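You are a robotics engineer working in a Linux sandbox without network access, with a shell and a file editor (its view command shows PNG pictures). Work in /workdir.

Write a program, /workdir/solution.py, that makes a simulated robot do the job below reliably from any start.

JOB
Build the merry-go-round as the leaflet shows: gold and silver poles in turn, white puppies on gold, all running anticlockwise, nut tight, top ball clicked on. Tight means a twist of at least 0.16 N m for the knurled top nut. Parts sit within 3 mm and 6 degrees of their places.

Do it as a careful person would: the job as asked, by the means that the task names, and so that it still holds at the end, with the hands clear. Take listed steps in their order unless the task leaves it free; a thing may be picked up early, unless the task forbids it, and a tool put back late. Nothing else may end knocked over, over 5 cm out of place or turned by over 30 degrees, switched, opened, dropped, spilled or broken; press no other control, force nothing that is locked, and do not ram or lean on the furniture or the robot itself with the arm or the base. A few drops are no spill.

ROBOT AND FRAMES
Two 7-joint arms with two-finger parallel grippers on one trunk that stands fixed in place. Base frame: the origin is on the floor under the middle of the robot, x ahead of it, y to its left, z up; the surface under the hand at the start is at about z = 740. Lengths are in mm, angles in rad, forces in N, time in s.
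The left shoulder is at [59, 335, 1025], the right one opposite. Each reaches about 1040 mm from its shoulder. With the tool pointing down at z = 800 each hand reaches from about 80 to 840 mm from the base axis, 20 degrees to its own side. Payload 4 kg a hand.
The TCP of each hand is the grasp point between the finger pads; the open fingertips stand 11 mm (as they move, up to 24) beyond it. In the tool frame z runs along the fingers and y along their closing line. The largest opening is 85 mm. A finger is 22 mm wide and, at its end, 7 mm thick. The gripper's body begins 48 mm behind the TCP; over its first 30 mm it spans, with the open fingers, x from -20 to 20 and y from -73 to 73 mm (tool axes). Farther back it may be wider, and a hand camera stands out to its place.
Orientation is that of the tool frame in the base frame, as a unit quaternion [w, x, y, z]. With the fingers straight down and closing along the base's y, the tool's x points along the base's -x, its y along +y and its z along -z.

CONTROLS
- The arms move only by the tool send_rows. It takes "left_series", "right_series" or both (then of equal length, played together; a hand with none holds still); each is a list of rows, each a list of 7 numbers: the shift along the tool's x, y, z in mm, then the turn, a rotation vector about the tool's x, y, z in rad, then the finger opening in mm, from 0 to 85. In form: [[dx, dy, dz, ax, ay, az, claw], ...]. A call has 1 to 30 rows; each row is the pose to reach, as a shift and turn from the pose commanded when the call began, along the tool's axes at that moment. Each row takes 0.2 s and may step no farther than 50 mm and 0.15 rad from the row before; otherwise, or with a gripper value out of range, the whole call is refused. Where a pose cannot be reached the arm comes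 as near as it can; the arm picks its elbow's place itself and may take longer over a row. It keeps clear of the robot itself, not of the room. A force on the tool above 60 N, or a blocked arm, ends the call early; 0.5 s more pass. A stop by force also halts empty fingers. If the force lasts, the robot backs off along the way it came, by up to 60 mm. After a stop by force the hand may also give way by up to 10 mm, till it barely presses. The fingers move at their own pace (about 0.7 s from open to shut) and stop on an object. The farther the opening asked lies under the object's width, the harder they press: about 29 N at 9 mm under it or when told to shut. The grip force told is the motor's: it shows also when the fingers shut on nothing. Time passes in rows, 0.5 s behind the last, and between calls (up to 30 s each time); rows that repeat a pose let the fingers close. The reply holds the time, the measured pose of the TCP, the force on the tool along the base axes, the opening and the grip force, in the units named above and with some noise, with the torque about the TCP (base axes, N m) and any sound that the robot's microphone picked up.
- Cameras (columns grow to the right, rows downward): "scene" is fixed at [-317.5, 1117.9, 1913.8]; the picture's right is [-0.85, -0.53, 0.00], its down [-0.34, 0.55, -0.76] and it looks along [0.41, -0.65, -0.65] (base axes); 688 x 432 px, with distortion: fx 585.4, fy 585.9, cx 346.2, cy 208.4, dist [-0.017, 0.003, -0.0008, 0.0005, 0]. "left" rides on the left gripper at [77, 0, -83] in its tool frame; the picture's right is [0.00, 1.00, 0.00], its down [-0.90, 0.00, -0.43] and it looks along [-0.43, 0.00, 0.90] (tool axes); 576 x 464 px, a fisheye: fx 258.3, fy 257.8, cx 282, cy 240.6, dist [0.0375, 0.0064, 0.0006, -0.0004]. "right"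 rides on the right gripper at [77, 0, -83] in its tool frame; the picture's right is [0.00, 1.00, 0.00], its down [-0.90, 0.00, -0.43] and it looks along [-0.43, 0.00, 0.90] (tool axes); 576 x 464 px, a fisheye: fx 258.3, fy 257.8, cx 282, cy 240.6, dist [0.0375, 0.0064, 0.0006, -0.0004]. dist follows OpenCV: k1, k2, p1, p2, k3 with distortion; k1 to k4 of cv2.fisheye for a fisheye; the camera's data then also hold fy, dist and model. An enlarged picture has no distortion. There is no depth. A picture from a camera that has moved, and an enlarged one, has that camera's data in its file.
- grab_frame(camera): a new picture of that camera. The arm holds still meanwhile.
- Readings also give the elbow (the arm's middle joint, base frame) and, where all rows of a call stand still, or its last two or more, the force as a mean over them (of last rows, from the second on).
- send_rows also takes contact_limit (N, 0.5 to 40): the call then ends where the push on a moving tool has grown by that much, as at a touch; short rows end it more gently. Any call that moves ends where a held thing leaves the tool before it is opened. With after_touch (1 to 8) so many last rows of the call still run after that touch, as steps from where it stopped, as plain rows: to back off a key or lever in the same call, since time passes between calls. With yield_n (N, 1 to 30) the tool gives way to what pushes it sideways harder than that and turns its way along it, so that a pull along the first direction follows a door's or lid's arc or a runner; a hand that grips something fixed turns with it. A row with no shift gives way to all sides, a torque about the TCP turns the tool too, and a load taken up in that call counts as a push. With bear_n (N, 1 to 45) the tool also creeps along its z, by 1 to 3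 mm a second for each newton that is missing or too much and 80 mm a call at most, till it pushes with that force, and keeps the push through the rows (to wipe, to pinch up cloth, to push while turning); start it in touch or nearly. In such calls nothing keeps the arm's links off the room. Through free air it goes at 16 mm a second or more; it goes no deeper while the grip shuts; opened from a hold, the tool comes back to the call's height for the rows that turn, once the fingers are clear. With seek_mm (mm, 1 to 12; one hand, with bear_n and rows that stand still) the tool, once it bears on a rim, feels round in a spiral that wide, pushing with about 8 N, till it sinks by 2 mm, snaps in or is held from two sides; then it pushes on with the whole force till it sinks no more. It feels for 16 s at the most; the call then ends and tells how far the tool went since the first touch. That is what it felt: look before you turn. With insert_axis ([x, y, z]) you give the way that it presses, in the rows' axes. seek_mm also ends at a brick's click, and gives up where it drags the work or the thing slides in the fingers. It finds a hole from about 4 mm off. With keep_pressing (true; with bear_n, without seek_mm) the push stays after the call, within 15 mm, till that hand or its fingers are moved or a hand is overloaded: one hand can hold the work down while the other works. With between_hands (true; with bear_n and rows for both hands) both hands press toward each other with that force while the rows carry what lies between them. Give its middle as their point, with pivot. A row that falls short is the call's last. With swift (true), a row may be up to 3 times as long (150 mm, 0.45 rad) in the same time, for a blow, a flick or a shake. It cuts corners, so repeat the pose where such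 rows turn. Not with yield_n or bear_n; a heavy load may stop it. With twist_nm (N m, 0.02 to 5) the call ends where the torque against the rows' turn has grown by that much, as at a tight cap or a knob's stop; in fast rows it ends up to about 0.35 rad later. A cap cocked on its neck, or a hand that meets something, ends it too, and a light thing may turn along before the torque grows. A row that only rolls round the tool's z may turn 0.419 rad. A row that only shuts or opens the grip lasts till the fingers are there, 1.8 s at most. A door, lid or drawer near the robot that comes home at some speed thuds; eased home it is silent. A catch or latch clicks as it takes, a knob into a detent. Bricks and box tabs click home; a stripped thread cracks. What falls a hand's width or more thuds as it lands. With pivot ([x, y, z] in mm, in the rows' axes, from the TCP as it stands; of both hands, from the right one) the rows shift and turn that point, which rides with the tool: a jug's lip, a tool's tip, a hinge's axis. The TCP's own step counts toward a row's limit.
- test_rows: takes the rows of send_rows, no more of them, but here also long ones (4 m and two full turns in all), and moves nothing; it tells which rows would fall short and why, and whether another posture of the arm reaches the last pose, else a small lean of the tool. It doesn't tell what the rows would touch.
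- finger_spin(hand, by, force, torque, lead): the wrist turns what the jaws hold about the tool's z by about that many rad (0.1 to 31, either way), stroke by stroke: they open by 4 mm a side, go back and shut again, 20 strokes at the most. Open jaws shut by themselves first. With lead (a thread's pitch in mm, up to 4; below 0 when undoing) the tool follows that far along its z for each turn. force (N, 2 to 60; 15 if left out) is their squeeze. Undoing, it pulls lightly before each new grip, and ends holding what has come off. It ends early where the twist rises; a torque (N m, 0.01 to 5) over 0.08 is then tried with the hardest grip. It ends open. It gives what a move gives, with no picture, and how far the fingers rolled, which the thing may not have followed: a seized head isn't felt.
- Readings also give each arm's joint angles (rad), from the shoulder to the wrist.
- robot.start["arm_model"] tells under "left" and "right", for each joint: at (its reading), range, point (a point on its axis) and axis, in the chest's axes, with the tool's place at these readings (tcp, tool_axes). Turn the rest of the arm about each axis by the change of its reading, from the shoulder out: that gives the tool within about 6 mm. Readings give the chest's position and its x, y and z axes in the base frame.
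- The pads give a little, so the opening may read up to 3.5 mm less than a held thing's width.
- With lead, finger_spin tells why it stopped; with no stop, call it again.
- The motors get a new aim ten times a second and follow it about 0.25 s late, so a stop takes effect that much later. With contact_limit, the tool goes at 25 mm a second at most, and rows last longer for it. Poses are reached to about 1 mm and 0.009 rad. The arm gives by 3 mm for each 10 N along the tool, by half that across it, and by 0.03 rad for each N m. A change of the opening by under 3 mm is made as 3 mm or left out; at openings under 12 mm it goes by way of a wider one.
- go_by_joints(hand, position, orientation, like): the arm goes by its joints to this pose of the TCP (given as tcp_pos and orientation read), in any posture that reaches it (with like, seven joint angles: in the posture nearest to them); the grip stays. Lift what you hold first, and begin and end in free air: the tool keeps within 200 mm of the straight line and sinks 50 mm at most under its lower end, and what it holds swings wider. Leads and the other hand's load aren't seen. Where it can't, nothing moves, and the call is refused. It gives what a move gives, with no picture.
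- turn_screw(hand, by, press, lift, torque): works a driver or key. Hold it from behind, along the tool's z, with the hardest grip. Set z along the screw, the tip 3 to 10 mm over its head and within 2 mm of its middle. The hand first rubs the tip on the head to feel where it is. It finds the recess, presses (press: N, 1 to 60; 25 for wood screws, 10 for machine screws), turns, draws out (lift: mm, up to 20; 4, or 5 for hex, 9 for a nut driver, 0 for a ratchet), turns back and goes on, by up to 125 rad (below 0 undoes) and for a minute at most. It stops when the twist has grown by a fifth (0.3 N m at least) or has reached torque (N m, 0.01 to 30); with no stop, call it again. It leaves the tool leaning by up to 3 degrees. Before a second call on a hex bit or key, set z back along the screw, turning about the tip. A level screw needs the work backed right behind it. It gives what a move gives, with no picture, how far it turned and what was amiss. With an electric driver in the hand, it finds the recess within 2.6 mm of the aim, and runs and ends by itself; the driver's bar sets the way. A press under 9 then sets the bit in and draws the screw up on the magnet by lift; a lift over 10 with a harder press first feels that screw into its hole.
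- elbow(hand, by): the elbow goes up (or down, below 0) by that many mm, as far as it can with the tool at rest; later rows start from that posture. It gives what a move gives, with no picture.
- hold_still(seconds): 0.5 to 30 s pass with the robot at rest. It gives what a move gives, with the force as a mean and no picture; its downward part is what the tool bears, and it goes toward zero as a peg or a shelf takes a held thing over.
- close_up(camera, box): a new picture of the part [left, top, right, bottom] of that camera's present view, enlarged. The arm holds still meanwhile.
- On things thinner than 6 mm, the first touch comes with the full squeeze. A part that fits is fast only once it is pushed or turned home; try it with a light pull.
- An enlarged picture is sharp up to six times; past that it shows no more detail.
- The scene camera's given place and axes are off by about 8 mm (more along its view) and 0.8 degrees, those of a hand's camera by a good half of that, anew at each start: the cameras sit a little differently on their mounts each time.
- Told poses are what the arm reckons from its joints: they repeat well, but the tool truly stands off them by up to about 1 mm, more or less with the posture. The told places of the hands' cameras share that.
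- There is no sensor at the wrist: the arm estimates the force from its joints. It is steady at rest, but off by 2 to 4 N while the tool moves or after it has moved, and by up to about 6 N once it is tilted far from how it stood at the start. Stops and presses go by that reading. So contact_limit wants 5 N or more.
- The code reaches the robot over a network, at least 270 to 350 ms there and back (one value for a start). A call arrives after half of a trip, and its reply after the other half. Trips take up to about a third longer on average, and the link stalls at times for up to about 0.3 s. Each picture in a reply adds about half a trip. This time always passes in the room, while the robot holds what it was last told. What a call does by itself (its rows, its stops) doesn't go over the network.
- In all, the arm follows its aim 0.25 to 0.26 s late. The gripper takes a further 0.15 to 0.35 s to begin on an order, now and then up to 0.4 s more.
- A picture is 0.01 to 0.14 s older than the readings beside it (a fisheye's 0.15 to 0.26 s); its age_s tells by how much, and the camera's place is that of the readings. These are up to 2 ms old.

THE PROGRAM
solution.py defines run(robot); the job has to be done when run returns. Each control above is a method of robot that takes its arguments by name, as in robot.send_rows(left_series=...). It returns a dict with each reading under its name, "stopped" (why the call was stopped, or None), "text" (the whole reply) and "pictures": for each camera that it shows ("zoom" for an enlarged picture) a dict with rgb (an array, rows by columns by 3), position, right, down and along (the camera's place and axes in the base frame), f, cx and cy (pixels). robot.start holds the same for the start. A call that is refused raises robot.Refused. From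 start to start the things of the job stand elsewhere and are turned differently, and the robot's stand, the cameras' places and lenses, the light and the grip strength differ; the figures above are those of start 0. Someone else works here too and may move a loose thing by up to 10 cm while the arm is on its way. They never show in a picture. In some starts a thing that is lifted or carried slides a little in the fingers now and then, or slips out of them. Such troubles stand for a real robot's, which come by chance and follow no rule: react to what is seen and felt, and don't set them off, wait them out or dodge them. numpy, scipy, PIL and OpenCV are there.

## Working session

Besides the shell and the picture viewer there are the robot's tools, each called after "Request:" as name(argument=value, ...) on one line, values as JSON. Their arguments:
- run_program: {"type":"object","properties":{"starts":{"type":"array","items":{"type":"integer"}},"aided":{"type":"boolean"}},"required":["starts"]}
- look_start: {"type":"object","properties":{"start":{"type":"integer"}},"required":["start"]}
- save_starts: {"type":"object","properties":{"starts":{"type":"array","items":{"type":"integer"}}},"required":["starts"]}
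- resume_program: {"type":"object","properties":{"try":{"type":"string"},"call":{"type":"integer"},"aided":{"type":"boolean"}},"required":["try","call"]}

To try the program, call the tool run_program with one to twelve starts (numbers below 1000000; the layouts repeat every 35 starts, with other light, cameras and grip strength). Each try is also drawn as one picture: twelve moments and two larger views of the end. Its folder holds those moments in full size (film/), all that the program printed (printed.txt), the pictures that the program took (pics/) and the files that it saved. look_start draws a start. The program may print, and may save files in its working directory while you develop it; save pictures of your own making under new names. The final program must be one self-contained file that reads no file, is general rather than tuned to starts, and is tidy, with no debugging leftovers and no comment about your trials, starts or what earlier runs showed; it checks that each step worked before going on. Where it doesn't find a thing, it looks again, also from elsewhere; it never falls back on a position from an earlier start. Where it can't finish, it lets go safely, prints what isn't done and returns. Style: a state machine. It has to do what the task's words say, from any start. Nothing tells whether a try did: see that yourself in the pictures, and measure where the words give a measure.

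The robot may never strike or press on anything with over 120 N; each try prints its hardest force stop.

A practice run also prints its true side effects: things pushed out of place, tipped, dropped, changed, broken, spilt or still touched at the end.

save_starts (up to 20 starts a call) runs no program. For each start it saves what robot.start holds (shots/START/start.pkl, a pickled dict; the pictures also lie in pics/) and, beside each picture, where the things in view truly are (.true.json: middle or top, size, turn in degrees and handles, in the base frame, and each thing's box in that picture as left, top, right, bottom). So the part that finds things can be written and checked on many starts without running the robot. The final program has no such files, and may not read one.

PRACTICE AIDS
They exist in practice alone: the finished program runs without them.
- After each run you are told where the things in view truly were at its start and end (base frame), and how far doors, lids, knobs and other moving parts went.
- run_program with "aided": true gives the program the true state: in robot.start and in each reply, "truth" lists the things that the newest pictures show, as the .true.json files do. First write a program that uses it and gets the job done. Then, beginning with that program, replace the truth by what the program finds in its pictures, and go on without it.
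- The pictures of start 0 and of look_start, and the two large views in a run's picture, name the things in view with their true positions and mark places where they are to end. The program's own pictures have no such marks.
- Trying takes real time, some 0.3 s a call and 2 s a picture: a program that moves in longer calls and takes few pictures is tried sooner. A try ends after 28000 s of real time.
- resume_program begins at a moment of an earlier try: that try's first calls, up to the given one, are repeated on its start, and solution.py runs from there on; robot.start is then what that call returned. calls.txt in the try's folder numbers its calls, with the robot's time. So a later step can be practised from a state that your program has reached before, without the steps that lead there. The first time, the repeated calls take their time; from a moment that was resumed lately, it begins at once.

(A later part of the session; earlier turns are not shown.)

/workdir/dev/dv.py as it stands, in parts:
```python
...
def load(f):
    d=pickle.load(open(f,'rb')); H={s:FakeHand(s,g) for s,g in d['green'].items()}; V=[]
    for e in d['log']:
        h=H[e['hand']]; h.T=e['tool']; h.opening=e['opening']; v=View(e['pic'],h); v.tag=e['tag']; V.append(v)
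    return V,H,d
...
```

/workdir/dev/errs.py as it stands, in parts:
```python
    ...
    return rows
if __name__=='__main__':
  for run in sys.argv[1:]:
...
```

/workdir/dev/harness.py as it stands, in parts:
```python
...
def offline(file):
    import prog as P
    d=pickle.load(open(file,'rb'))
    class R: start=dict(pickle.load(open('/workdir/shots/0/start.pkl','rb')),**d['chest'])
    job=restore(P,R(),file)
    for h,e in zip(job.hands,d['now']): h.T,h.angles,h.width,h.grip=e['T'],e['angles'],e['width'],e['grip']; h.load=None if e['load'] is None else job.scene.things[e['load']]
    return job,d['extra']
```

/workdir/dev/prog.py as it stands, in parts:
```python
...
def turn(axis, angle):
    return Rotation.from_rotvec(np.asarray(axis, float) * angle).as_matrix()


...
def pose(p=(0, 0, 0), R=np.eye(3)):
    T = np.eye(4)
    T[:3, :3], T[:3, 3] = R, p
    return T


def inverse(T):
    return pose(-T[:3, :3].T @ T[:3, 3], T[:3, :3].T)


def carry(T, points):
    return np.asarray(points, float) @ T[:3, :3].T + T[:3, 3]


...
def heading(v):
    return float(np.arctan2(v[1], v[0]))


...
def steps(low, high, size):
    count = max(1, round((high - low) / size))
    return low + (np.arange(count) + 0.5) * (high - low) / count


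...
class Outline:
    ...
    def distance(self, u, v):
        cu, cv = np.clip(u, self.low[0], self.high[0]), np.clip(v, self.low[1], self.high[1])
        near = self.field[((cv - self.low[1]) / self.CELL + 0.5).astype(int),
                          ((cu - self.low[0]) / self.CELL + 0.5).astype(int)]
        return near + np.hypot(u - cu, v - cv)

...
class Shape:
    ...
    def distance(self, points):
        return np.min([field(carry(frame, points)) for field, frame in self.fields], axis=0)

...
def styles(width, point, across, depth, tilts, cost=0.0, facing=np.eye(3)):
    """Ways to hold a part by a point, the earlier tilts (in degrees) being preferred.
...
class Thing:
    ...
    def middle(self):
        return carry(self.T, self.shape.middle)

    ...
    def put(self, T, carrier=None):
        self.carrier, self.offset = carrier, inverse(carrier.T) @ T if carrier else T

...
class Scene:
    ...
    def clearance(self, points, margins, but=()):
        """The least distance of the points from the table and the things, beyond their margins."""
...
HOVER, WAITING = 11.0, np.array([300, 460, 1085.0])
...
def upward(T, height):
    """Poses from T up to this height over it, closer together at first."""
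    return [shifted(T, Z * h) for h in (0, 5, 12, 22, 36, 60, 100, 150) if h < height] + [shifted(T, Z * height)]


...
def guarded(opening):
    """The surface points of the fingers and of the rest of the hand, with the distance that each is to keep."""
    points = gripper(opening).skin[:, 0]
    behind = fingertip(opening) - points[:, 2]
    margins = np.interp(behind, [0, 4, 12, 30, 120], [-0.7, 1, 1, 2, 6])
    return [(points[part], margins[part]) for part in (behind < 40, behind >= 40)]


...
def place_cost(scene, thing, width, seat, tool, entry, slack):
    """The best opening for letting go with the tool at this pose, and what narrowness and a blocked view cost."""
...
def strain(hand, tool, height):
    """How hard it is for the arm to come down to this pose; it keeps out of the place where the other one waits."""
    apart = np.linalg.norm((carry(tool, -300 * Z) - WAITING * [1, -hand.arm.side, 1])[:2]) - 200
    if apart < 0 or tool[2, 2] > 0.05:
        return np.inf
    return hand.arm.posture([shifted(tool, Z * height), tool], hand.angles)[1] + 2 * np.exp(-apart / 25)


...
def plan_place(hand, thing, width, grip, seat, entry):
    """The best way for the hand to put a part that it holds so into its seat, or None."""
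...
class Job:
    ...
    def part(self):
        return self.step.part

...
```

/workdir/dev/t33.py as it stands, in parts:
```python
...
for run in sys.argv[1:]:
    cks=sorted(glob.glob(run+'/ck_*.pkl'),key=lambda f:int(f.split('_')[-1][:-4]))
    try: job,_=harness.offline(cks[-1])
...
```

View /workdir/dev/m1.png

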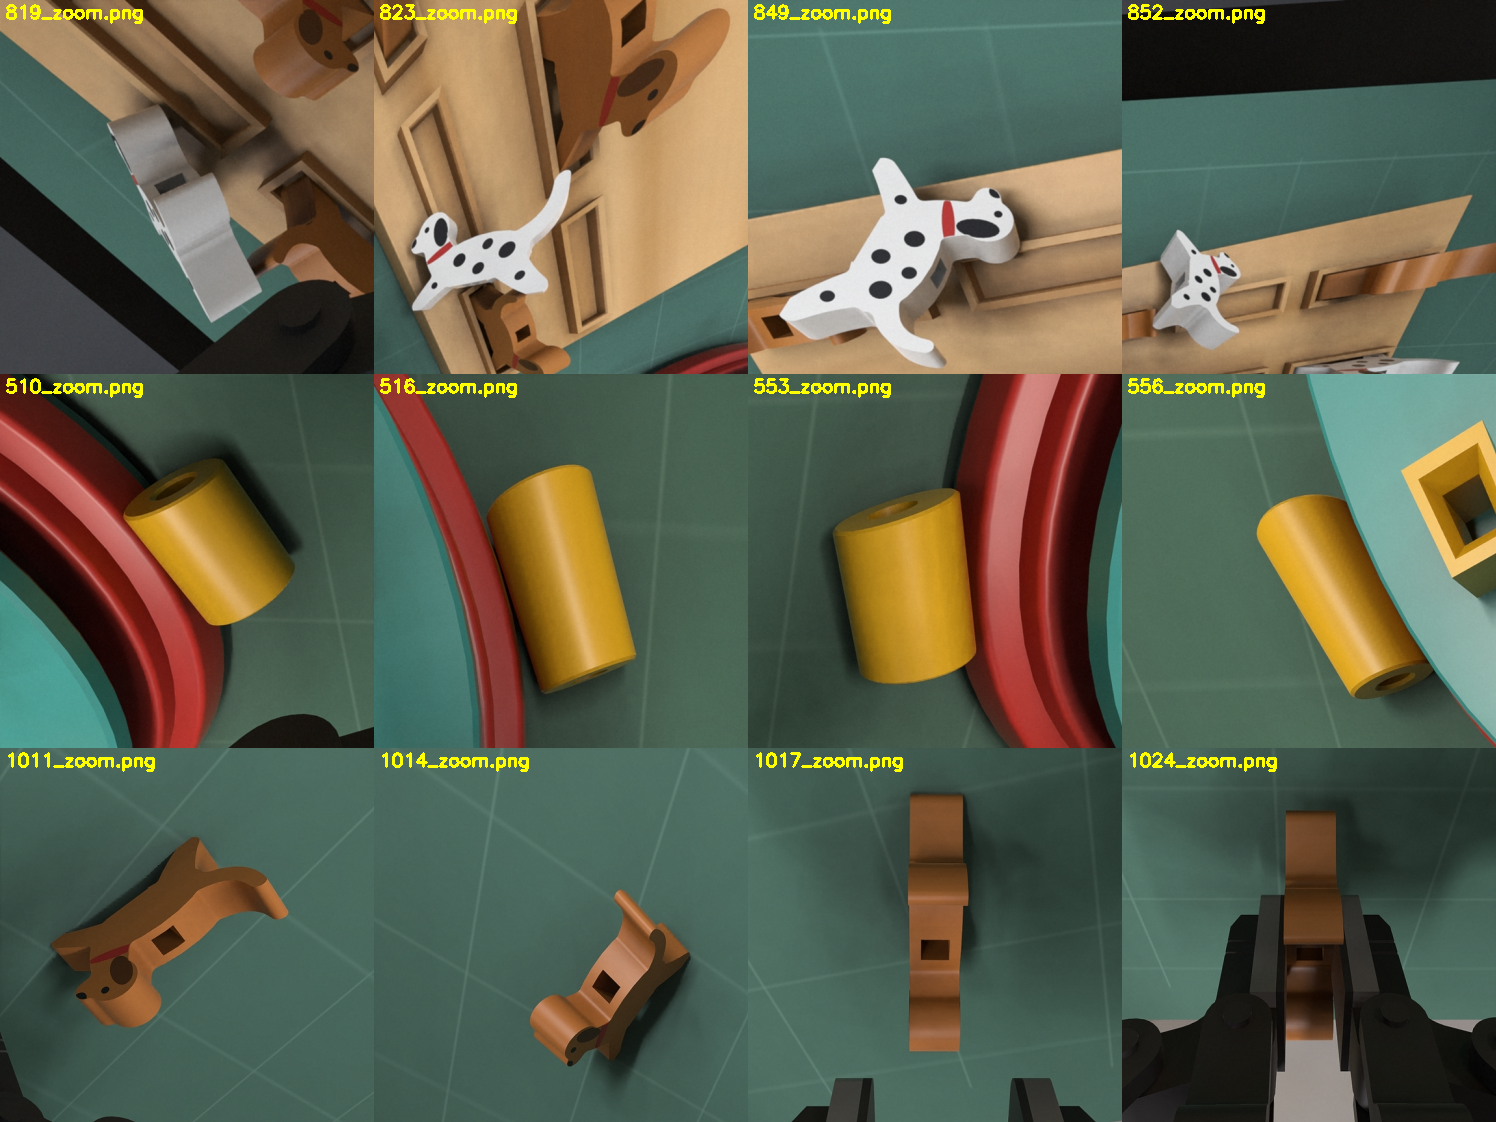

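```bash
cd /workdir/dev; sed -n 1,295p src/10_geometry.py
```

```text
# ---------------------------------------------------------------- geometry

X, Y, Z = np.eye(3)
RED, TEAL, GOLD, WHITE, BROWN, WOOD, GREEN, PLAIN, STRIPED = range(9)


def unit(v):
    v = np.asarray(v, float)
    return v / np.maximum(np.linalg.norm(v, axis=-1, keepdims=True), 1e-9)


def turn(axis, angle):
    return Rotation.from_rotvec(np.asarray(axis, float) * angle).as_matrix()


def rotvec(R):
    return Rotation.from_matrix(R).as_rotvec()


def orthonormal(R):
    return Rotation.from_matrix(R).as_matrix()


def pose(p=(0, 0, 0), R=np.eye(3)):
    T = np.eye(4)
    T[:3, :3], T[:3, 3] = R, p
    return T


def inverse(T):
    return pose(-T[:3, :3].T @ T[:3, 3], T[:3, :3].T)


def carry(T, points):
    return np.asarray(points, float) @ T[:3, :3].T + T[:3, 3]


def shifted(T, by):
    return pose(T[:3, 3] + by, T[:3, :3])


def angle_between(a, b):
    return float(np.arccos(np.clip(unit(a) @ unit(b), -1, 1)))


def least_turn(a, b):
    """The shortest rotation that takes direction a to direction b."""
    axis = np.cross(a, b)
    if np.linalg.norm(axis) < 1e-9:
        axis = np.cross(a, X if abs(a[0]) < 0.9 else Y)
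    return turn(unit(axis), angle_between(a, b))


def heading(v):
    return float(np.arctan2(v[1], v[0]))


def wrap(angle, period=2 * np.pi):
    return (angle + period / 2) % period - period / 2


def twist(a, b):
    """By how much two poses differ about the vertical."""
    return abs(wrap(heading(a[:3, 0]) - heading(b[:3, 0])))


def flat(angle):
    return np.array([np.cos(angle), np.sin(angle), 0.0])


def thin_out(count, most):
    return np.unique(np.linspace(0, count - 1, min(count, most)).astype(int))


def steps(low, high, size):
    count = max(1, round((high - low) / size))
    return low + (np.arange(count) + 0.5) * (high - low) / count


def samples(*columns):
    return np.stack(np.broadcast_arrays(*columns), 1)


class Outline:
    """A closed polygon with its signed distance field."""
    CELL, MARGIN = 0.25, 24.0

    def __init__(self, corners):
        self.corners = np.array(corners, float)
        ahead = np.roll(self.corners, -1, axis=0)
        if (self.corners[:, 0] * ahead[:, 1] - self.corners[:, 1] * ahead[:, 0]).sum() < 0:
            self.corners = self.corners[::-1]
        self.sides = np.roll(self.corners, -1, axis=0) - self.corners
        self.normals = unit(self.sides[:, ::-1] * [1, -1])
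        self.low, self.high = self.corners.min(0) - self.MARGIN, self.corners.max(0) + self.MARGIN
        width, height = np.ceil((self.high - self.low) / self.CELL).astype(int) + 1
        mask = np.zeros((height, width), np.uint8)
        cv2.fillPoly(mask, [np.round((self.corners - self.low) / self.CELL * 16).astype(np.int32)], 1, shift=4)
        outside = cv2.distanceTransform(1 - mask, cv2.DIST_L2, 5)
        inside = cv2.distanceTransform(mask, cv2.DIST_L2, 5)
        self.field = (outside - inside + mask) * self.CELL

    def about_axis(self):
        """For the profile of a solid body: one that has no side along the axis."""
        return Outline([(r or -30, z) for r, z in self.corners]) if self.corners[:, 0].min() == 0 else self

    def distance(self, u, v):
        cu, cv = np.clip(u, self.low[0], self.high[0]), np.clip(v, self.low[1], self.high[1])
        near = self.field[((cv - self.low[1]) / self.CELL + 0.5).astype(int),
                          ((cu - self.low[0]) / self.CELL + 0.5).astype(int)]
        return near + np.hypot(u - cu, v - cv)

    def walk(self, spacing):
        """Points along the sides, each with the number of its side."""
        counts = np.maximum(1, np.round(np.linalg.norm(self.sides, axis=1) / spacing)).astype(int)
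        side = np.repeat(np.arange(len(counts)), counts)
        share = np.concatenate([(np.arange(n) + 0.5) / n for n in counts])
        return self.corners[side] + self.sides[side] * share[:, None], side


class Shape:
    """A rigid body: distance fields, edge samples and coloured surface samples.

    An edge sample is a point, its tangent and the normals of its two faces; a surface sample is a
    point and its normal.
    """

    def __init__(self, fields, edges, skin, colours):
        self.fields, self.edges, self.skin, self.colours = fields, edges, skin, colours
        points = skin[:, 0]
        self.middle, self.half = (points.max(0) + points.min(0)) / 2, (points.max(0) - points.min(0)) / 2
        self.radius = np.linalg.norm(points - self.middle, axis=1).max() + 2

    def __add__(self, other):
        return Shape(self.fields + other.fields, np.concatenate([self.edges, other.edges]),
                     np.concatenate([self.skin, other.skin]), np.concatenate([self.colours, other.colours]))

    def at(self, T):
        def move(samples):
            moved = samples @ T[:3, :3].T
            moved[:, 0] += T[:3, 3]
            return moved
        back = inverse(T)
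        return Shape([(field, frame @ back) for field, frame in self.fields],
                     move(self.edges), move(self.skin), self.colours)

    def painted(self, colour, where):
        """The same body with another colour on the surface points that `where` picks."""
        return Shape(self.fields, self.edges, self.skin, np.where(where(*self.skin[:, 0].T), colour, self.colours))

    def only(self, where):
        """The same body, to be looked for only by the edges and surface points that `where` picks."""
        return Shape(self.fields, self.edges[where(*self.edges[:, 0].T)], *[a[where(*self.skin[:, 0].T)] for a in (self.skin, self.colours)])

    def plain(self):
        """The same body, as an obstacle that is not looked for."""
        return Shape(self.fields, self.edges[:0], self.skin, np.full(len(self.skin), PLAIN))

    def distance(self, points):
        return np.min([field(carry(frame, points)) for field, frame in self.fields], axis=0)

    def hides(self, points, eye):
        """Which of the points lie behind this body, seen from the eye."""
        way = unit(eye - points)
        along = ((self.middle - points) * way).sum(1)
        miss = np.linalg.norm(points + along[:, None] * way - self.middle, axis=1)
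        hidden = np.zeros(len(points), bool)
        travelled = np.maximum(0.8, along - self.radius)
        end = np.minimum(along + self.radius, np.linalg.norm(eye - points, axis=1) - 30)
        live = np.flatnonzero((miss < self.radius) & (travelled < end))
        for step in range(30):
            if not len(live):
                break
            gap = self.distance(points[live] + way[live] * travelled[live, None])
            hidden[live] = gap < -0.3
            travelled[live] += np.maximum(gap, 0.8 + 0.1 * step)
            live = live[~hidden[live] & (travelled[live] < end[live])]
        return hidden

    def contour(self, eye, most, wanted):
        """Wanted edge points seen from the eye, the direction across each, and which ones are silhouette."""
        point, tangent, first, second = self.edges.transpose(1, 0, 2)
        sight = eye - point
        a, b = (first * sight).sum(1) > 0, (second * sight).sum(1) > 0
        crease = (first * second).sum(1) < np.cos(0.5)
        pick = np.flatnonzero((a != b) | (crease & a))
        pick = pick[wanted(point[pick])]
        pick = pick[thin_out(len(pick), 2 * most)]
        pick = pick[~self.hides(point[pick] + 0.3 * unit(first[pick] + second[pick]), eye)]
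        pick = pick[thin_out(len(pick), most)]
        across = unit(np.cross(tangent[pick], sight[pick]))
        across *= np.where((across * (first[pick] + second[pick])).sum(1) < 0, -1, 1)[:, None]
        return point[pick], across, (a != b)[pick]

    def face(self, eye, most, wanted):
        """Wanted surface points well seen from the eye, their colours, and which share of all they stand for."""
        point, normal = self.skin.transpose(1, 0, 2)
        facing = np.flatnonzero((normal * unit(eye - point)).sum(1) > 0.35)
        pick = np.random.default_rng(0).permutation(facing[wanted(point[facing])])
        share, pick = len(pick) / max(len(facing), 1), pick[:2 * most]
        pick = pick[~self.hides(point[pick] + 0.3 * normal[pick], eye)][:most]
        return point[pick], self.colours[pick], share


def lathe(profile, colour=PLAIN, spacing=2.0):
    """A body turned about z from a closed profile of (radius, height) corners."""
    outline = Outline(profile)
    section = outline.about_axis()

    def ring(vector, angles):
        return np.c_[vector[0] * np.cos(angles), vector[0] * np.sin(angles), np.full(len(angles), vector[1])]

    def spread(radius):
        return np.linspace(0, 2 * np.pi, int(max(12, 2 * np.pi * radius / spacing)), endpoint=False)

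    edges, skin = [], []
    for k, corner in enumerate(outline.corners):
        if corner[0] > 0:
            angles = spread(1.5 * corner[0])
            edges.append(np.stack([ring(corner, angles), ring((1, 0), angles + np.pi / 2),
                                   ring(outline.normals[k - 1], angles), ring(outline.normals[k], angles)], 1))
    angles = np.linspace(0, 2 * np.pi, 72, endpoint=False)
    for point, k in zip(*outline.walk(spacing / 1.5)):
        if point[0] > 0 and outline.normals[k, 0] > 0.1:
            edges.append(np.stack([ring(point, angles), ring(unit(outline.sides[k]), angles),
                                   ring(outline.normals[k], angles - np.pi / 72),
                                   ring(outline.normals[k], angles + np.pi / 72)], 1))
    for point, k in zip(*outline.walk(spacing)):
        if point[0] > 0:
            skin.append(np.stack([ring(point, spread(point[0])), ring(outline.normals[k], spread(point[0]))], 1))
    skin = np.concatenate(skin)
    return Shape([(lambda p: section.distance(np.hypot(p[:, 0], p[:, 1]), p[:, 2]), np.eye(4))],
                 np.concatenate(edges), skin, np.full(len(skin), colour))


def square(profile, colour=PLAIN, spacing=1.5):
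    """A body of square section about z from a closed profile of (half width, height) corners."""
    outline = Outline(profile)
    section = outline.about_axis()
    edges, skin = [], []
    for k, (half, z) in enumerate(outline.corners):
        if half > 0:
            (r0, z0), (r1, z1) = outline.normals[k - 1], outline.normals[k]
            edges.append(samples(samples(half, steps(-half, half, spacing / 1.5), z), Y, [r0, 0, z0], [r1, 0, z1]))
    for (half, z), k in zip(*outline.walk(spacing)):
        if half > 0:
            (dr, dz), (nr, nz) = outline.sides[k], outline.normals[k]
            edges.append(np.array([[[half, half, z], unit([dr, dr, dz]), [nr, 0, nz], [0, nr, nz]]]))
            skin.append(samples(samples(half, steps(-half, half, spacing), z), [nr, 0, nz]))
    edges, skin = (np.concatenate([np.concatenate(side) @ turn(Z, k * np.pi / 2) for k in range(4)]) for side in (edges, skin))
    return Shape([(lambda p: section.distance(np.abs(p[:, :2]).max(1), p[:, 2]), np.eye(4))],
                 edges, skin, np.full(len(skin), colour))


def prism(corners, half_width, colour=PLAIN, spacing=2.0):
    """A body drawn out along y from an outline of (x, z) corners."""
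    outline = Outline(corners)

    def lift(points, y):
        points = np.atleast_2d(points)
        return np.stack(np.broadcast_arrays(points[:, 0], y, points[:, 1]), 1)

    def field(p):
        across, along = outline.distance(p[:, 0], p[:, 2]), np.abs(p[:, 1]) - half_width
        return np.hypot(np.maximum(across, 0), np.maximum(along, 0)) + np.minimum(np.maximum(across, along), 0)

    (x0, z0), (x1, z1) = outline.corners.min(0), outline.corners.max(0)
    grid = np.stack(np.meshgrid(steps(x0, x1, spacing), steps(z0, z1, spacing)), -1).reshape(-1, 2)
    grid = grid[outline.distance(*grid.T) < 0]
    rim, side = outline.walk(spacing / 1.5)
    edges, skin = [], []
    for sign in (-1, 1):
        edges.append(samples(lift(rim, sign * half_width), lift(unit(outline.sides[side]), 0),
                             lift(outline.normals[side], 0), sign * Y))
        skin.append(samples(lift(grid, sign * half_width), sign * Y))
    for y in steps(-half_width, half_width, spacing / 1.5):
        edges.append(samples(lift(outline.corners, y), Y, lift(np.roll(outline.normals, 1, 0), 0),
                             lift(outline.normals, 0)))
    rim, side = outline.walk(spacing)
    for y in steps(-half_width, half_width, spacing):
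        skin.append(samples(lift(rim, y), lift(outline.normals[side], 0)))
    skin = np.concatenate(skin)
    return Shape([(field, np.eye(4))], np.concatenate(edges), skin, np.full(len(skin), colour))


def block(half_x, half_y, bottom, top, colour=PLAIN, spacing=2.0):
    return prism([(-half_x, bottom), (half_x, bottom), (half_x, top), (-half_x, top)], half_y, colour, spacing)


def tube(bore, radius, bottom, top, colour=PLAIN, spacing=2.0):
    return lathe([(bore, bottom), (radius, bottom), (radius, top), (bore, top)], colour, spacing)


def joined(shapes):
    return functools.reduce(Shape.__add__, shapes)
```

```bash
cd /workdir/dev; sed -n 1,26p src/15_arm.py; sed -n 66,125p src/15_arm.py; f=$(ls ../runs/042_start77/pics/*zoom.png | sort -V | awk -F/ '{n=$NF; sub(/_.*/,"",n); if (n+0>540 && n+0<800) print}' | awk 'NR%2==1' | head -30); python3 mont.py m1.png 6 0.42 $f
```

```text
# ---------------------------------------------------------------- arms

LENS = pose([76.8, 0, -82.7], turn(Y, -np.radians(25.5)) @ turn(Z, np.pi / 2))


def tool_axes(yaw, tilt=0.0):
    """Fingers down and the camera toward the robot, then tilted (the camera rises) and turned."""
    return turn(Z, yaw) @ np.diag([-1.0, 1, -1]) @ turn(Y, tilt)


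def fingertip(opening):
    """How far the fingertips stand beyond the TCP."""
    return np.sqrt(57.5 ** 2 - (opening / 2 - 5.7) ** 2) - 33


def bar(start, end, half_x, half_thickness, spacing):
    """A link with blunt ends between two (y, z) points of the tool frame."""
    start, end = np.array([0, *start]), np.array([0, *end])
    length, t = np.linalg.norm(end - start), half_thickness
    corners = [(-t, -0.4 * t), (-0.4 * t, -t), (0.4 * t, -t), (t, -0.4 * t)]
    corners += [(-x, length - z) for x, z in corners]
    along = unit(end - start)
    return prism(corners, half_x, spacing=spacing).at(pose(start, np.column_stack([np.cross(X, along), X, along])))


@functools.cache
    @staticmethod
    def chain(upper, lower, tool):
        first = unit(np.cross(Z, upper))
        first *= np.where(first[:, 1:2] < 0, -1, 1)
        return np.stack(np.broadcast_arrays(Y, Z, first, upper, unit(np.cross(upper, lower)), lower,
                                            unit(np.cross(lower, tool[:3, 2])), tool[:3, 2], tool[:3, 1]), 1)

    @staticmethod
    def twists(chain):
        before, axis, after = chain[:, :-2], chain[:, 1:-1], chain[:, 2:]
        return np.arctan2((np.cross(before, after) * axis).sum(-1), (before * after).sum(-1))

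    def forward(self, angles):
        """The tool's pose and the places of shoulder, elbow and wrist."""
        T, joints = np.eye(4), []
        for point, axis, angle in zip(self.points, self.axes, angles - self.rest):
            joints.append(carry(T, point))
            R = turn(axis, angle)
            T = T @ pose(point - R @ point, R)
        return T @ self.tool, np.array(joints[1::2])

    def postures(self, T):
        """For each swivel of the elbow, joint angles near those that give the pose, and their strain."""
        wrist = T[:3, 3] - self.hand * T[:3, 2]
        span, way = np.linalg.norm(wrist - self.shoulder), unit(wrist - self.shoulder)
        along = (span ** 2 + self.upper ** 2 - self.lower ** 2) / (2 * span)
        if not self.upper - self.lower < span < self.upper + self.lower - 12 or np.linalg.norm(self.columns - wrist[:2], axis=1).min() < 165:
            return np.zeros((len(self.SWIVELS), 7)), np.full(len(self.SWIVELS), np.inf)
        up = unit(Z - way * way[2])
        out = np.outer(np.cos(self.SWIVELS), up) + np.outer(np.sin(self.SWIVELS), np.cross(way, up))
        elbow = self.shoulder + along * way + np.sqrt(self.upper ** 2 - along ** 2) * out
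        twists = self.twists(self.chain(unit(elbow - self.shoulder), unit(wrist - elbow), T))
        angles = wrap(self.rest + self.signs * (twists - self.rest_twists))
        room = np.minimum(angles - self.low, self.high - angles)
        inward = self.side * (self.shoulder[1] - elbow[:, 1])
        strain = (3 * np.exp(-room / 0.18).sum(1) + 0.6 * self.SWIVELS ** 2 + 0.1 * angles[:, 0] ** 2
                  + (np.maximum(inward, 0) / 200) ** 2)
        free = (elbow[:, 2] > 1080) & (np.linalg.norm(elbow[:, :2] - self.columns[2], axis=1) > 130)
        return angles, np.where((room.min(1) > 0.09) & free, strain, np.inf)

    def posture(self, poses, now=None):
        """The easiest joint angles for the first pose from which the others follow, and the strain."""
        angles, strains = zip(*map(self.postures, poses))
        strain = np.max(strains, axis=0)
        for before, after in zip(angles, angles[1:]):
            strain[np.abs(after - before)[:, 3:].max(1) > 1.6] = np.inf
        if now is not None:
            strain = strain + 0.25 * np.abs(angles[0] - now).max(1)
        return angles[0][strain.argmin()], strain.min()

    def nearest(self, T, now):
        """The joint angles for the pose that lie nearest to the present ones; the present ones, if none lie near."""
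        angles, _ = self.postures(T)
        usable = ((angles > self.low) & (angles < self.high)).all(1)
        gap = np.where(usable, np.abs(angles - now).max(1), np.inf)
        return angles[gap.argmin()] if gap.min() < 1.4 else now
```

View /workdir/dev/m1.png

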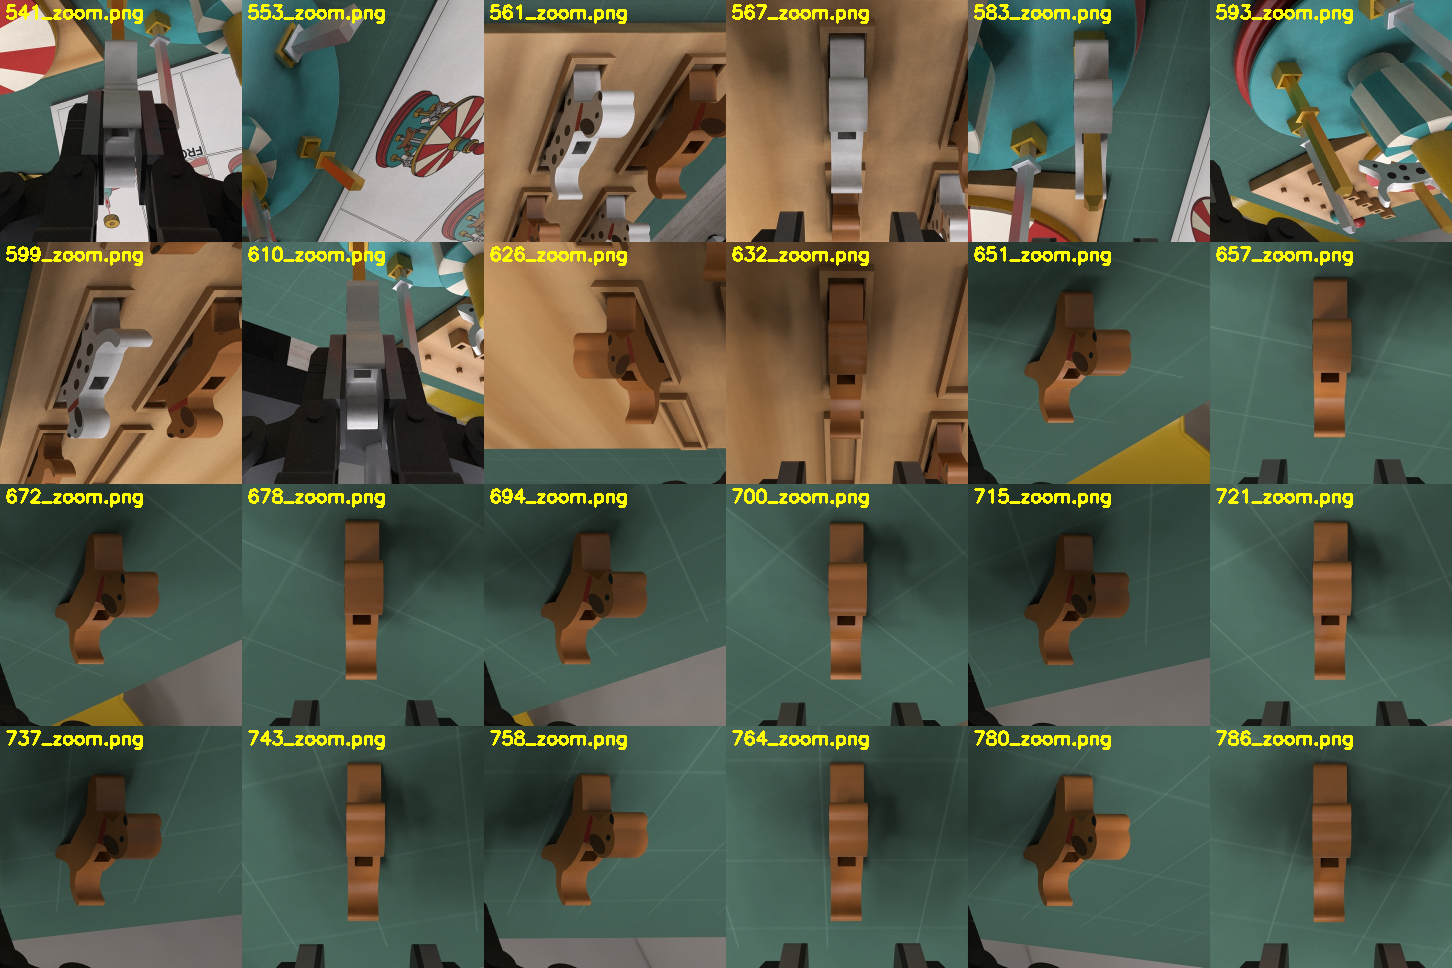

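```bash
cd /workdir/dev; cat > t37.py <<'E'
"""puppy placement feasibility round the turntable, per layout"""
from dv import *
import harness,prog as P,glob,re,os
lay={}
for r in sorted(glob.glob('/workdir/runs/0*_start*')):
    n=int(r.split('start')[1])%35; c=sorted(glob.glob(r+'/ck_*.pkl'),key=lambda f:int(re.findall(r'\d+',f)[-1]))
    if c and int(re.findall(r'\d+',c[0])[-1])<120 and int(r.split('/')[-1][:3])>=24: lay[n]=c[0]
def built(n,yaw):
    job,_=harness.offline(lay[n])
    for s in list(job.steps):
        if s.part in job.puppies: break
        T=s.carrier.T@s.seat
        s.part.put(pose(T[:3,3],turn(Z,yaw)) if s.part is job.turntable else T,s.carrier); job.steps.pop(0)
    return job
if __name__=='__main__':
  for n in map(int,sys.argv[1:]):
    if n not in lay: print(n,'none'); continue
    res={}
    for yaw in (0,20,40,60,80,100):
        try: job=built(n,np.radians(yaw))
        except Exception as e: print(n,'err',e); break
        for s in job.steps[:6]:
            seat=s.carrier.T@s.seat; a=round(np.degrees(heading(s.carrier.middle-job.base.middle)))%360
            best=np.inf
            for h in job.hands:
                for st in s.part.grips:
                    if st.width==12 and best>3:
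                        p=plan_place(h,s.part,12,st.grip,seat,s.entry)
                        if p: best=min(best,p.cost+st.cost)
            res[(s.part.kind.name[0],a)]=best; s.part.put(seat,s.carrier)
    if res: print(n,job.base.middle[:2].round(),'leaflet',job.leaflet.T[:2,3].round(),'infeasible',[k for k,v in sorted(res.items()) if not np.isfinite(v)],'worst',round(max(v for v in res.values() if np.isfinite(v)),1),flush=True)
E
(timeout 560 python3 t37.py 7 0 1 2 3 4 5 6 8 9 10 11 12 13 14 15 16 17 > /tmp/a.txt & timeout 560 python3 t37.py $(seq 18 34) > /tmp/b.txt; wait); cat /tmp/a.txt /tmp/b.txt
```

```text
7 none
0 [437.  12.] leaflet [592.  -3.] infeasible [] worst 4.5
1 [557.  14.] leaflet [736. -74.] infeasible [] worst 5.4
2 [545. -33.] leaflet [688.  -7.] infeasible [] worst 5.4
3 [486. -74.] leaflet [ 642. -139.] infeasible [] worst 4.8
4 [562.  11.] leaflet [728.  90.] infeasible [] worst 5.4
5 [543. -37.] leaflet [670.  34.] infeasible [] worst 5.4
8 [481.  27.] leaflet [665. -25.] infeasible [] worst 4.9
10 [581. -23.] leaflet [740.  51.] infeasible [] worst 5.4
11 [497. -42.] leaflet [615. -30.] infeasible [] worst 5.2
13 [335.  65.] leaflet [587. -42.] infeasible [] worst 5.4
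14 [516.  18.] leaflet [688.   9.] infeasible [] worst 5.1
15 [578.  26.] leaflet [737.  14.] infeasible [] worst 5.5
18 [595.  58.] leaflet [740.  50.] infeasible [] worst 5.5
19 [543. -89.] leaflet [688. -30.] infeasible [] worst 5.3
20 [506. -54.] leaflet [682. -23.] infeasible [] worst 5.2
21 [451.   6.] leaflet [580. -31.] infeasible [] worst 4.6
22 [501. -81.] leaflet [673. -40.] infeasible [] worst 5.0
23 [411.  57.] leaflet [640. 107.] infeasible [] worst 4.6
24 [526. -27.] leaflet [ 690. -121.] infeasible [] worst 5.3
25 [434.  57.] leaflet [621.  40.] infeasible [] worst 4.6
26 [453. 115.] leaflet [625. 149.] infeasible [] worst 4.5
27 [566.  21.] leaflet [786.  25.] infeasible [] worst 5.4
28 [592.  27.] leaflet [736.  34.] infeasible [] worst 5.5
29 [450.  60.] leaflet [629.  67.] infeasible [] worst 4.6
```

```bash
cd /workdir/dev; cat /tmp/a.txt /tmp/b.txt | tail -8; ls ../shots | tr '\n' ' '; python3 - <<'E'
import json,glob
for n in (7,18,28):
  for f in glob.glob(f'/workdir/shots/{n}/pics/*scene*.true.json'):
    d=json.load(open(f)); th=d['things'] if isinstance(d,dict) else d
    print(n,[(t['name'],t.get('centre'),t.get('yaw'),t.get('size')) for t in th if any(k in t['name'] for k in('leaf','base','tray','stand'))])
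E
ls ../runs | grep -E "start(7|42|77)$"
```

```text
22 [501. -81.] leaflet [673. -40.] infeasible [] worst 5.0
23 [411.  57.] leaflet [640. 107.] infeasible [] worst 4.6
24 [526. -27.] leaflet [ 690. -121.] infeasible [] worst 5.3
25 [434.  57.] leaflet [621.  40.] infeasible [] worst 4.6
26 [453. 115.] leaflet [625. 149.] infeasible [] worst 4.5
27 [566.  21.] leaflet [786.  25.] infeasible [] worst 5.4
28 [592.  27.] leaflet [736.  34.] infeasible [] worst 5.5
29 [450.  60.] leaflet [629.  67.] infeasible [] worst 4.6
0 1 10 11 12 13 14 15 16 17 18 19 2 20 21 22 23 24 25 26 27 28 29 3 30 31 32 33 34 4 5 6 7 8 9 7 [('round red base', [596.0, 51.0, 847.0], -168.0, [184.0, 184.0, 214.0])]
18 [('round red base', [595.0, 58.0, 847.0], -84.0, [184.0, 184.0, 214.0])]
28 [('round red base', [591.0, 27.0, 847.0], 91.0, [184.0, 184.0, 214.0])]
005_start7
006_start7
007_start7
009_start7
010_start7
011_start7
012_start7
013_start7
014_start7
015_start7
016_start7
017_start7
018_start7
019_start7
020_start7
021_start7
022_start7
023_start7
042_start77
```

View /workdir/runs/042_start77/film/07_956s.png

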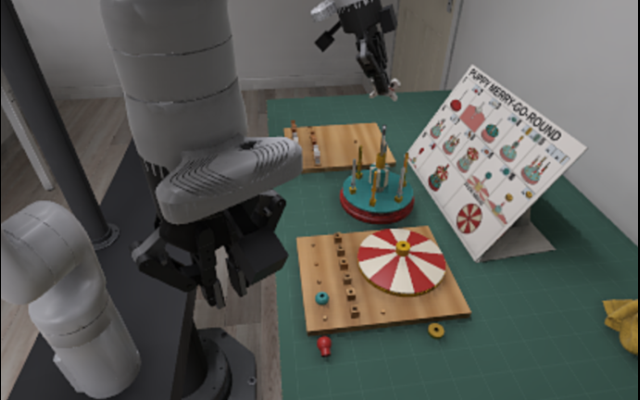

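```bash
cd /workdir/dev; grep -h "leaflet" ../runs/0[12]*_start7/log.txt | tail -1 | cut -c1-300; ls ../runs/023_start7/ck_* ../runs/022_start7/ck_* ../runs/021_start7/ck_* 2>/dev/null | head -4; cat > t38.py <<'E'
from t37 import *
c=[f for f in sorted(glob.glob('/workdir/runs/0[12]*_start7/ck_*.pkl'))][-1]; d=pickle.load(open(c,'rb')); print(c,d.keys())
T7=[o for cc,o in d['things'][:4]]
for T in T7: print(T[:3,3].round(),round(np.degrees(heading(T[:3,0]))))
job,_=harness.offline(lay[18])
for t,T in zip(job.large[:4],T7): t.put(T)
for s in list(job.steps):
    if s.part in job.puppies: break
    T=s.carrier.T@s.seat
    s.part.put(pose(T[:3,3],turn(Z,np.radians(5))) if s.part is job.turntable else T,s.carrier); job.steps.pop(0)
for s in job.steps[:6]:
    seat=s.carrier.T@s.seat; out=[]
    for h in job.hands:
        for st in s.part.grips:
            if st.width==12:
                tool=seat@inverse(st.grip); a=strain(h,tool,s.entry+HOVER+15); b=place_cost(job.scene,s.part,12,seat,tool,s.entry,0)[0]
                out.append('%.1f/%.1f'%(a,b))
    print(s.part.kind.name,seat[:2,3].round(),'\n  L',*out[:18],'\n  R',*out[18:]); s.part.put(seat,s.carrier)
E
python3 t38.py
```

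```text
../runs/021_start7/ck_985.pkl
../runs/022_start7/ck_985.pkl
../runs/023_start7/ck_1020.pkl
../runs/023_start7/ck_985.pkl
/workdir/runs/023_start7/ck_985.pkl dict_keys(['things', 'left', 'table', 'hands', 'model', 'extra', 'now', 'chest'])
[740.  44. 740.] 4
[ 535. -188.  739.] 0
[536. 311. 740.] 0
[596.  52. 739.] 0
white puppy [659.  57.] 
  L inf/2.9 0.5/2.9 inf/2.7 0.4/2.7 inf/3.5 0.6/3.5 inf/2.4 0.4/2.4 1.1/inf 1.3/2.9 inf/2.9 1.2/2.7 inf/2.7 1.4/3.5 inf/3.5 1.1/2.4 inf/2.4 1.9/inf 
  R 1.4/2.9 inf/2.9 1.2/2.7 inf/2.7 1.7/3.5 inf/3.5 1.0/2.4 inf/2.4 inf/inf inf/2.9 0.8/2.9 inf/2.7 0.6/2.7 inf/3.5 1.2/3.5 inf/2.4 0.5/2.4 inf/inf
white puppy [559. 104.] 
  L 1.2/2.9 1.5/2.9 1.3/2.7 1.6/2.7 1.2/3.5 1.4/3.6 1.6/2.4 1.8/2.4 1.2/inf 0.7/2.9 0.5/2.9 0.8/2.7 0.6/2.7 0.6/3.6 0.4/3.5 1.0/2.4 0.9/2.4 0.4/inf 
  R inf/2.9 1.1/2.9 inf/2.7 1.1/2.7 inf/3.5 1.2/3.6 inf/2.4 1.1/2.4 1.9/inf 0.8/2.9 inf/2.9 0.7/2.7 inf/2.7 1.0/3.6 inf/3.5 0.8/2.4 inf/2.4 2.5/inf
white puppy [568.  -6.] 
  L 0.5/2.9 inf/2.9 0.5/2.7 inf/2.7 0.5/3.6 4.3/3.5 0.6/2.4 inf/2.4 1.0/inf inf/2.9 1.2/2.9 inf/2.7 1.2/2.7 3.6/3.5 1.2/3.6 inf/2.4 1.4/2.4 1.3/inf 
  R 0.8/2.9 1.4/2.9 1.0/2.7 2.4/2.7 0.7/3.6 1.0/3.5 1.2/2.4 inf/2.4 0.7/inf 1.7/2.9 1.4/2.9 2.7/2.7 1.6/2.7 1.4/3.5 1.3/3.6 inf/2.4 1.7/2.4 1.2/inf
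brown puppy [623. 110.] 
  L inf/inf 0.9/3.5 inf/inf 0.9/inf 2.6/4.0 0.9/4.1 inf/inf 1.1/inf 1.0/inf 0.6/3.5 inf/inf 0.5/inf inf/inf 0.7/4.1 5.8/4.0 0.5/inf inf/inf 1.2/inf 
  R inf/inf 2.5/3.5 inf/inf 2.5/inf inf/4.0 2.6/4.1 inf/inf 2.7/inf inf/inf 2.0/3.5 inf/inf 2.0/inf inf/inf 2.2/4.1 inf/4.0 2.2/inf inf/inf inf/inf
brown puppy [532.  46.] 
  L 1.3/inf 2.8/3.5 1.2/inf 3.4/inf 1.4/4.0 2.3/4.1 1.2/inf 4.4/inf 1.8/inf 1.8/3.5 0.5/inf 2.5/inf 0.5/inf 1.3/4.1 0.6/4.0 3.6/inf 0.4/inf 0.8/inf 
  R 3.1/inf 0.4/3.5 inf/inf 0.4/inf 2.0/4.0 0.5/4.1 inf/inf 0.3/inf 0.9/inf 1.1/3.5 3.8/inf 1.0/inf inf/inf 1.3/4.1 2.8/4.0 0.9/inf inf/inf 1.8/inf
brown puppy [632.  -1.] 
  L 1.2/inf inf/3.5 1.3/inf inf/inf 1.1/4.1 inf/4.0 1.5/inf inf/inf 1.1/inf inf/3.5 2.0/inf inf/inf 2.1/inf inf/4.0 1.9/4.1 inf/inf 2.3/inf 1.9/inf 
  R 0.9/inf inf/3.5 0.7/inf inf/inf 1.2/4.1 inf/4.0 0.5/inf inf/inf 2.9/inf inf/3.5 0.7/inf inf/inf 0.7/inf inf/4.0 0.7/4.1 inf/inf 0.7/inf 1.2/inf
```

```bash
cd /workdir/dev; cat >> t38.py <<'E'
print()
for s in job.steps[3:6]: s.part.put(s.part.T+0); s.part.put(None)
s=job.steps[5]; seat=s.carrier.T@s.seat
for st,name in zip([g for g in s.part.grips if g.width==12],[-22,22,-28,28,-15,15,-35,35,0]*2):
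    tool=seat@inverse(st.grip); out=[]
    for op in (12,18,22):
        worst=(99,)
        for T in upward(tool,s.entry+HOVER):
            for pts,m in guarded(op):
                W=carry(T,pts)
                for th in job.scene.things:
                    if th.T is None or th is s.part or np.linalg.norm(th.middle-T[:3,3])>500: continue
                    dd=th.shape.distance(carry(inverse(th.T),W))-m; k=dd.argmin()
                    if dd[k]<worst[0]: worst=(dd[k],th.kind.name+('*' if th is s.carrier else ''),pts[k].round().astype(int).tolist(),round(T[2,3]-tool[2,3]))
        out.append('%.1f %s %s h%d'%worst)
    print(name,' | '.join(out))
E
python3 t38.py | tail -19
```

```text
-22 -0.0 white puppy [20, 9, -24] h0 | -0.1 white puppy [20, 12, -24] h0 | 0.1 white puppy [20, 13, -28] h0
22 0.7 white puppy [-20, 13, -28] h0 | 0.7 white puppy [-20, 16, -28] h0 | 0.8 white puppy [-20, 13, -28] h0
-28 -4.0 white puppy [20, 13, -28] h0 | -4.6 white puppy [20, 16, -32] h0 | -4.0 white puppy [20, 17, -33] h0
28 -3.3 white puppy [-20, 13, -28] h0 | -2.8 white puppy [-20, 16, -28] h0 | -3.1 white puppy [-20, 13, -28] h0
-15 0.5 base [-14, 62, -68] h0 | 0.7 spacer [-12, 49, -41] h0 | -0.4 spacer [-12, 51, -42] h0
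15 0.6 base [14, 60, -65] h0 | 0.7 spacer [12, 49, -41] h0 | -0.4 spacer [12, 51, -42] h0
-35 -7.7 white puppy [20, 13, -32] h0 | -8.2 white puppy [20, 16, -32] h0 | -8.0 white puppy [20, 17, -37] h0
35 -5.2 white puppy [-20, 13, -28] h0 | -5.1 white puppy [-20, 11, -32] h0 | -5.2 white puppy [-20, 13, -28] h0
0 -7.0 base [0, 62, -68] h0 | -7.4 base [0, 63, -70] h0 | -7.7 base [0, 63, -67] h0
-22 0.7 white puppy [20, -13, -28] h0 | 0.7 white puppy [19, -16, -28] h0 | 0.8 white puppy [20, -13, -28] h0
22 -0.0 white puppy [-20, -9, -24] h0 | -0.1 white puppy [-20, -12, -24] h0 | 0.1 white puppy [-20, -13, -28] h0
-28 -3.3 white puppy [20, -13, -28] h0 | -2.8 white puppy [19, -16, -28] h0 | -3.1 white puppy [20, -13, -28] h0
28 -4.0 white puppy [-20, -13, -28] h0 | -4.6 white puppy [-20, -16, -32] h0 | -4.0 white puppy [-20, -17, -33] h0
-15 0.6 base [-14, -60, -65] h0 | 0.7 spacer [-12, -49, -41] h0 | -0.4 spacer [-12, -51, -42] h0
15 0.5 base [13, -62, -68] h0 | 0.7 spacer [12, -49, -41] h0 | -0.4 spacer [12, -51, -42] h0
-35 -5.2 white puppy [20, -13, -28] h0 | -5.1 white puppy [20, -11, -32] h0 | -5.2 white puppy [20, -13, -28] h0
35 -7.7 white puppy [-20, -13, -32] h0 | -8.2 white puppy [-20, -16, -32] h0 | -8.0 white puppy [-20, -17, -37] h0
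0 -7.0 base [0, -62, -68] h0 | -7.4 base [0, -63, -70] h0 | -7.7 base [0, -63, -67] h0
```

```bash
cd /workdir/dev; cat > t39.py <<'E'
from t37 import *
job=built(18,0.1)
for s in job.steps[:3]: s.part.put(s.carrier.T@s.seat,s.carrier)
for s in (job.steps[4],job.steps[0]):
  seat=s.carrier.T@s.seat; print(s.part.kind.name)
  for z,dep in ((18.5,6.5),(19.5,5.5)):
    for tilt in (-22,-20,-19,-18,-17,-15,15,17,18,19,20,22):
        st=styles(12,z*Z,0,dep,(tilt,))[0]; tool=seat@inverse(st.grip); out=[]
        for op in (12,18,22):
            out.append(min(job.scene.clearance(carry(T,pts),m,[s.part]) for T in upward(tool,s.entry+HOVER) for pts,m in guarded(op)))
        print(z,tilt,np.round(out,1),end=' ; ')
    print()
E
python3 t39.py
```

```text
brown puppy
18.5 -22 [-0.  -0.1  0.1] ; 18.5 -20 [0.7 1.2 1.7] ; 18.5 -19 [0.7 1.9 1.3] ; 18.5 -18 [0.7 1.6 0.8] ; 18.5 -17 [0.7 1.4 0.3] ; 18.5 -15 [ 0.6  0.7 -0.4] ; 18.5 15 [ 0.6  0.7 -0.4] ; 18.5 17 [0.7 1.4 0.3] ; 18.5 18 [0.7 1.6 0.8] ; 18.5 19 [0.7 2.  1.3] ; 18.5 20 [0.7 2.3 1.8] ; 18.5 22 [0.7 0.7 0.8] ; 
19.5 -22 [0.4 0.1 0.4] ; 19.5 -20 [0.7 1.7 2. ] ; 19.5 -19 [0.7 2.4 1.9] ; 19.5 -18 [0.7 2.3 1.5] ; 19.5 -17 [0.7 1.8 1.1] ; 19.5 -15 [0.7 1.  0.6] ; 19.5 15 [0.7 1.  0.6] ; 19.5 17 [0.7 1.8 1.1] ; 19.5 18 [0.7 2.3 1.5] ; 19.5 19 [0.7 2.8 1.9] ; 19.5 20 [0.7 2.8 2.4] ; 19.5 22 [0.7 1.6 1.3] ; 
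white puppy
18.5 -22 [0.7 3.7 5.7] ; 18.5 -20 [0.7 3.7 5.7] ; 18.5 -19 [0.7 3.7 5.7] ; 18.5 -18 [0.7 3.7 4.8] ; 18.5 -17 [0.7 3.5 3.4] ; 18.5 -15 [0.6 0.8 0.9] ; 18.5 15 [0.6 0.8 0.9] ; 18.5 17 [0.7 3.5 3.4] ; 18.5 18 [0.7 3.7 4.8] ; 18.5 19 [0.7 3.7 5.7] ; 18.5 20 [0.7 3.7 5.7] ; 18.5 22 [0.7 3.7 5.7] ; 
19.5 -22 [0.7 3.7 5.7] ; 19.5 -20 [0.7 3.7 5.7] ; 19.5 -19 [0.7 3.7 5.7] ; 19.5 -18 [0.7 3.7 5.1] ; 19.5 -17 [0.7 3.7 3.7] ; 19.5 -15 [0.7 1.  1.2] ; 19.5 15 [0.7 1.  1.2] ; 19.5 17 [0.7 3.7 3.8] ; 19.5 18 [0.7 3.7 5.1] ; 19.5 19 [0.7 3.7 5.7] ; 19.5 20 [0.7 3.7 5.7] ; 19.5 22 [0.7 3.7 5.7] ; 
```

```bash
cd /workdir/dev; cat ../runs/042_start79/pics/849_zoom.json | cut -c1-600; echo; cat ../runs/042_start79/pics/843_right.json | cut -c1-700; echo; ls ../runs/042_start79/pics/*.png | sort -V | sed 's/.*\///; s/.png//' | tr '\n' ' ' | cut -c1-2600; head -3 ../runs/042_start79/calls.txt; ls ../runs/042_start79
```

```text
{"position": [238.8, 274.7, 942.6], "right": [0.0339, 0.9995, 0.0003], "down": [0.905, -0.0307, 0.4244], "along": [0.4242, -0.0141, -0.9054], "f": 821.9, "cx": 797.0, "cy": 603.5, "age_s": 0.207}

{"position": [314.6, -129.2, 1189.2], "right": [0.001, -1.0, 0.0024], "down": [-0.9953, -0.0008, 0.0971], "along": [-0.0971, -0.0024, -0.9953], "f": 258.3, "cx": 282.0, "cy": 240.6, "fy": 257.8, "dist": [0.0375, 0.0064, 0.0006, -0.0004], "model": "fisheye", "age_s": 0.235}

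000_left 000_right 000_scene 009_left 013_left 016_left 023_right 027_right 030_right 034_zoom 037_zoom 041_zoom 045_zoom 049_zoom 052_zoom 056_zoom 060_zoom 067_zoom 071_zoom 074_zoom 077_zoom 081_zoom 084_zoom 088_zoom 091_zoom 095_zoom 098_zoom 101_zoom 111_zoom 121_zoom 125_zoom 129_zoom 132_zoom 135_zoom 146_zoom 155_zoom 158_zoom 161_zoom 165_left 168_left 171_left 174_left 180_right 183_right 186_right 190_right 193_right 199_zoom 202_zoom 205_zoom 208_zoom 211_zoom 220_zoom 221_left 230_zoom 236_zoom 239_zoom 244_zoom 248_zoom 251_zoom 260_zoom 261_right 269_zoom 274_zoom 277_zoom 280_zoom 283_zoom 287_zoom 295_zoom 303_zoom 308_zoom 313_zoom 316_zoom 319_zoom 323_zoom 331_zoom 338_zoom 342_zoom 345_zoom 348_zoom 351_zoom 354_zoom 362_zoom 370_zoom 374_zoom 377_zoom 380_zoom 383_zoom 386_zoom 395_zoom 402_zoom 405_zoom 409_zoom 414_zoom 417_zoom 420_zoom 428_zoom 435_zoom 440_zoom 443_zoom 447_zoom 450_zoom 453_zoom 461_zoom 469_zoom 473_zoom 476_zoom 480_zoom 483_zoom 486_zoom 495_zoom 502_zoom 507_zoom 510_zoom 514_zoom 517_zoom 521_zoom 530_zoom 538_zoom 543_zoom 547_zoom 551_zoom 554_zoom 557_zoom 568_left 571_left 575_left 578_left 581_left 584_right 587_right 590_right 593_right 596_right 599_zoom 603_zoom 607_zoom 610_zoom 613_left 616_left 619_left 624_right 627_right 630_right 636_zoom 640_zoom 643_left 646_left 649_left 652_left 657_right 660_right 664_right 667_right 670_right 675_zoom 679_zoom 683_left 686_left 689_left 692_left 695_left 698_right 701_right 704_right 707_right 710_right 714_zoom 717_zoom 720_left 723_left 726_left 731_right 734_right 737_right 743_zoom 746_zoom 749_left 752_left 755_left 758_left 763_right 766_right 769_right 772_right 775_right 781_zoom 785_zoom 788_left 791_left 794_left 797_left 800_left 803_right 806_right 809_right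 812_right 815_right 819_zoom 823_zoom 826_left 829_left 832_left 837_right 840_right 843_right 849_zoom 852_zoom 
1 1.3 s send_rows
2 2.6 s send_rows
3 6.5 s go_by_joints
calls.txt
film
film.png
pics
printed.txt
solution.py
```

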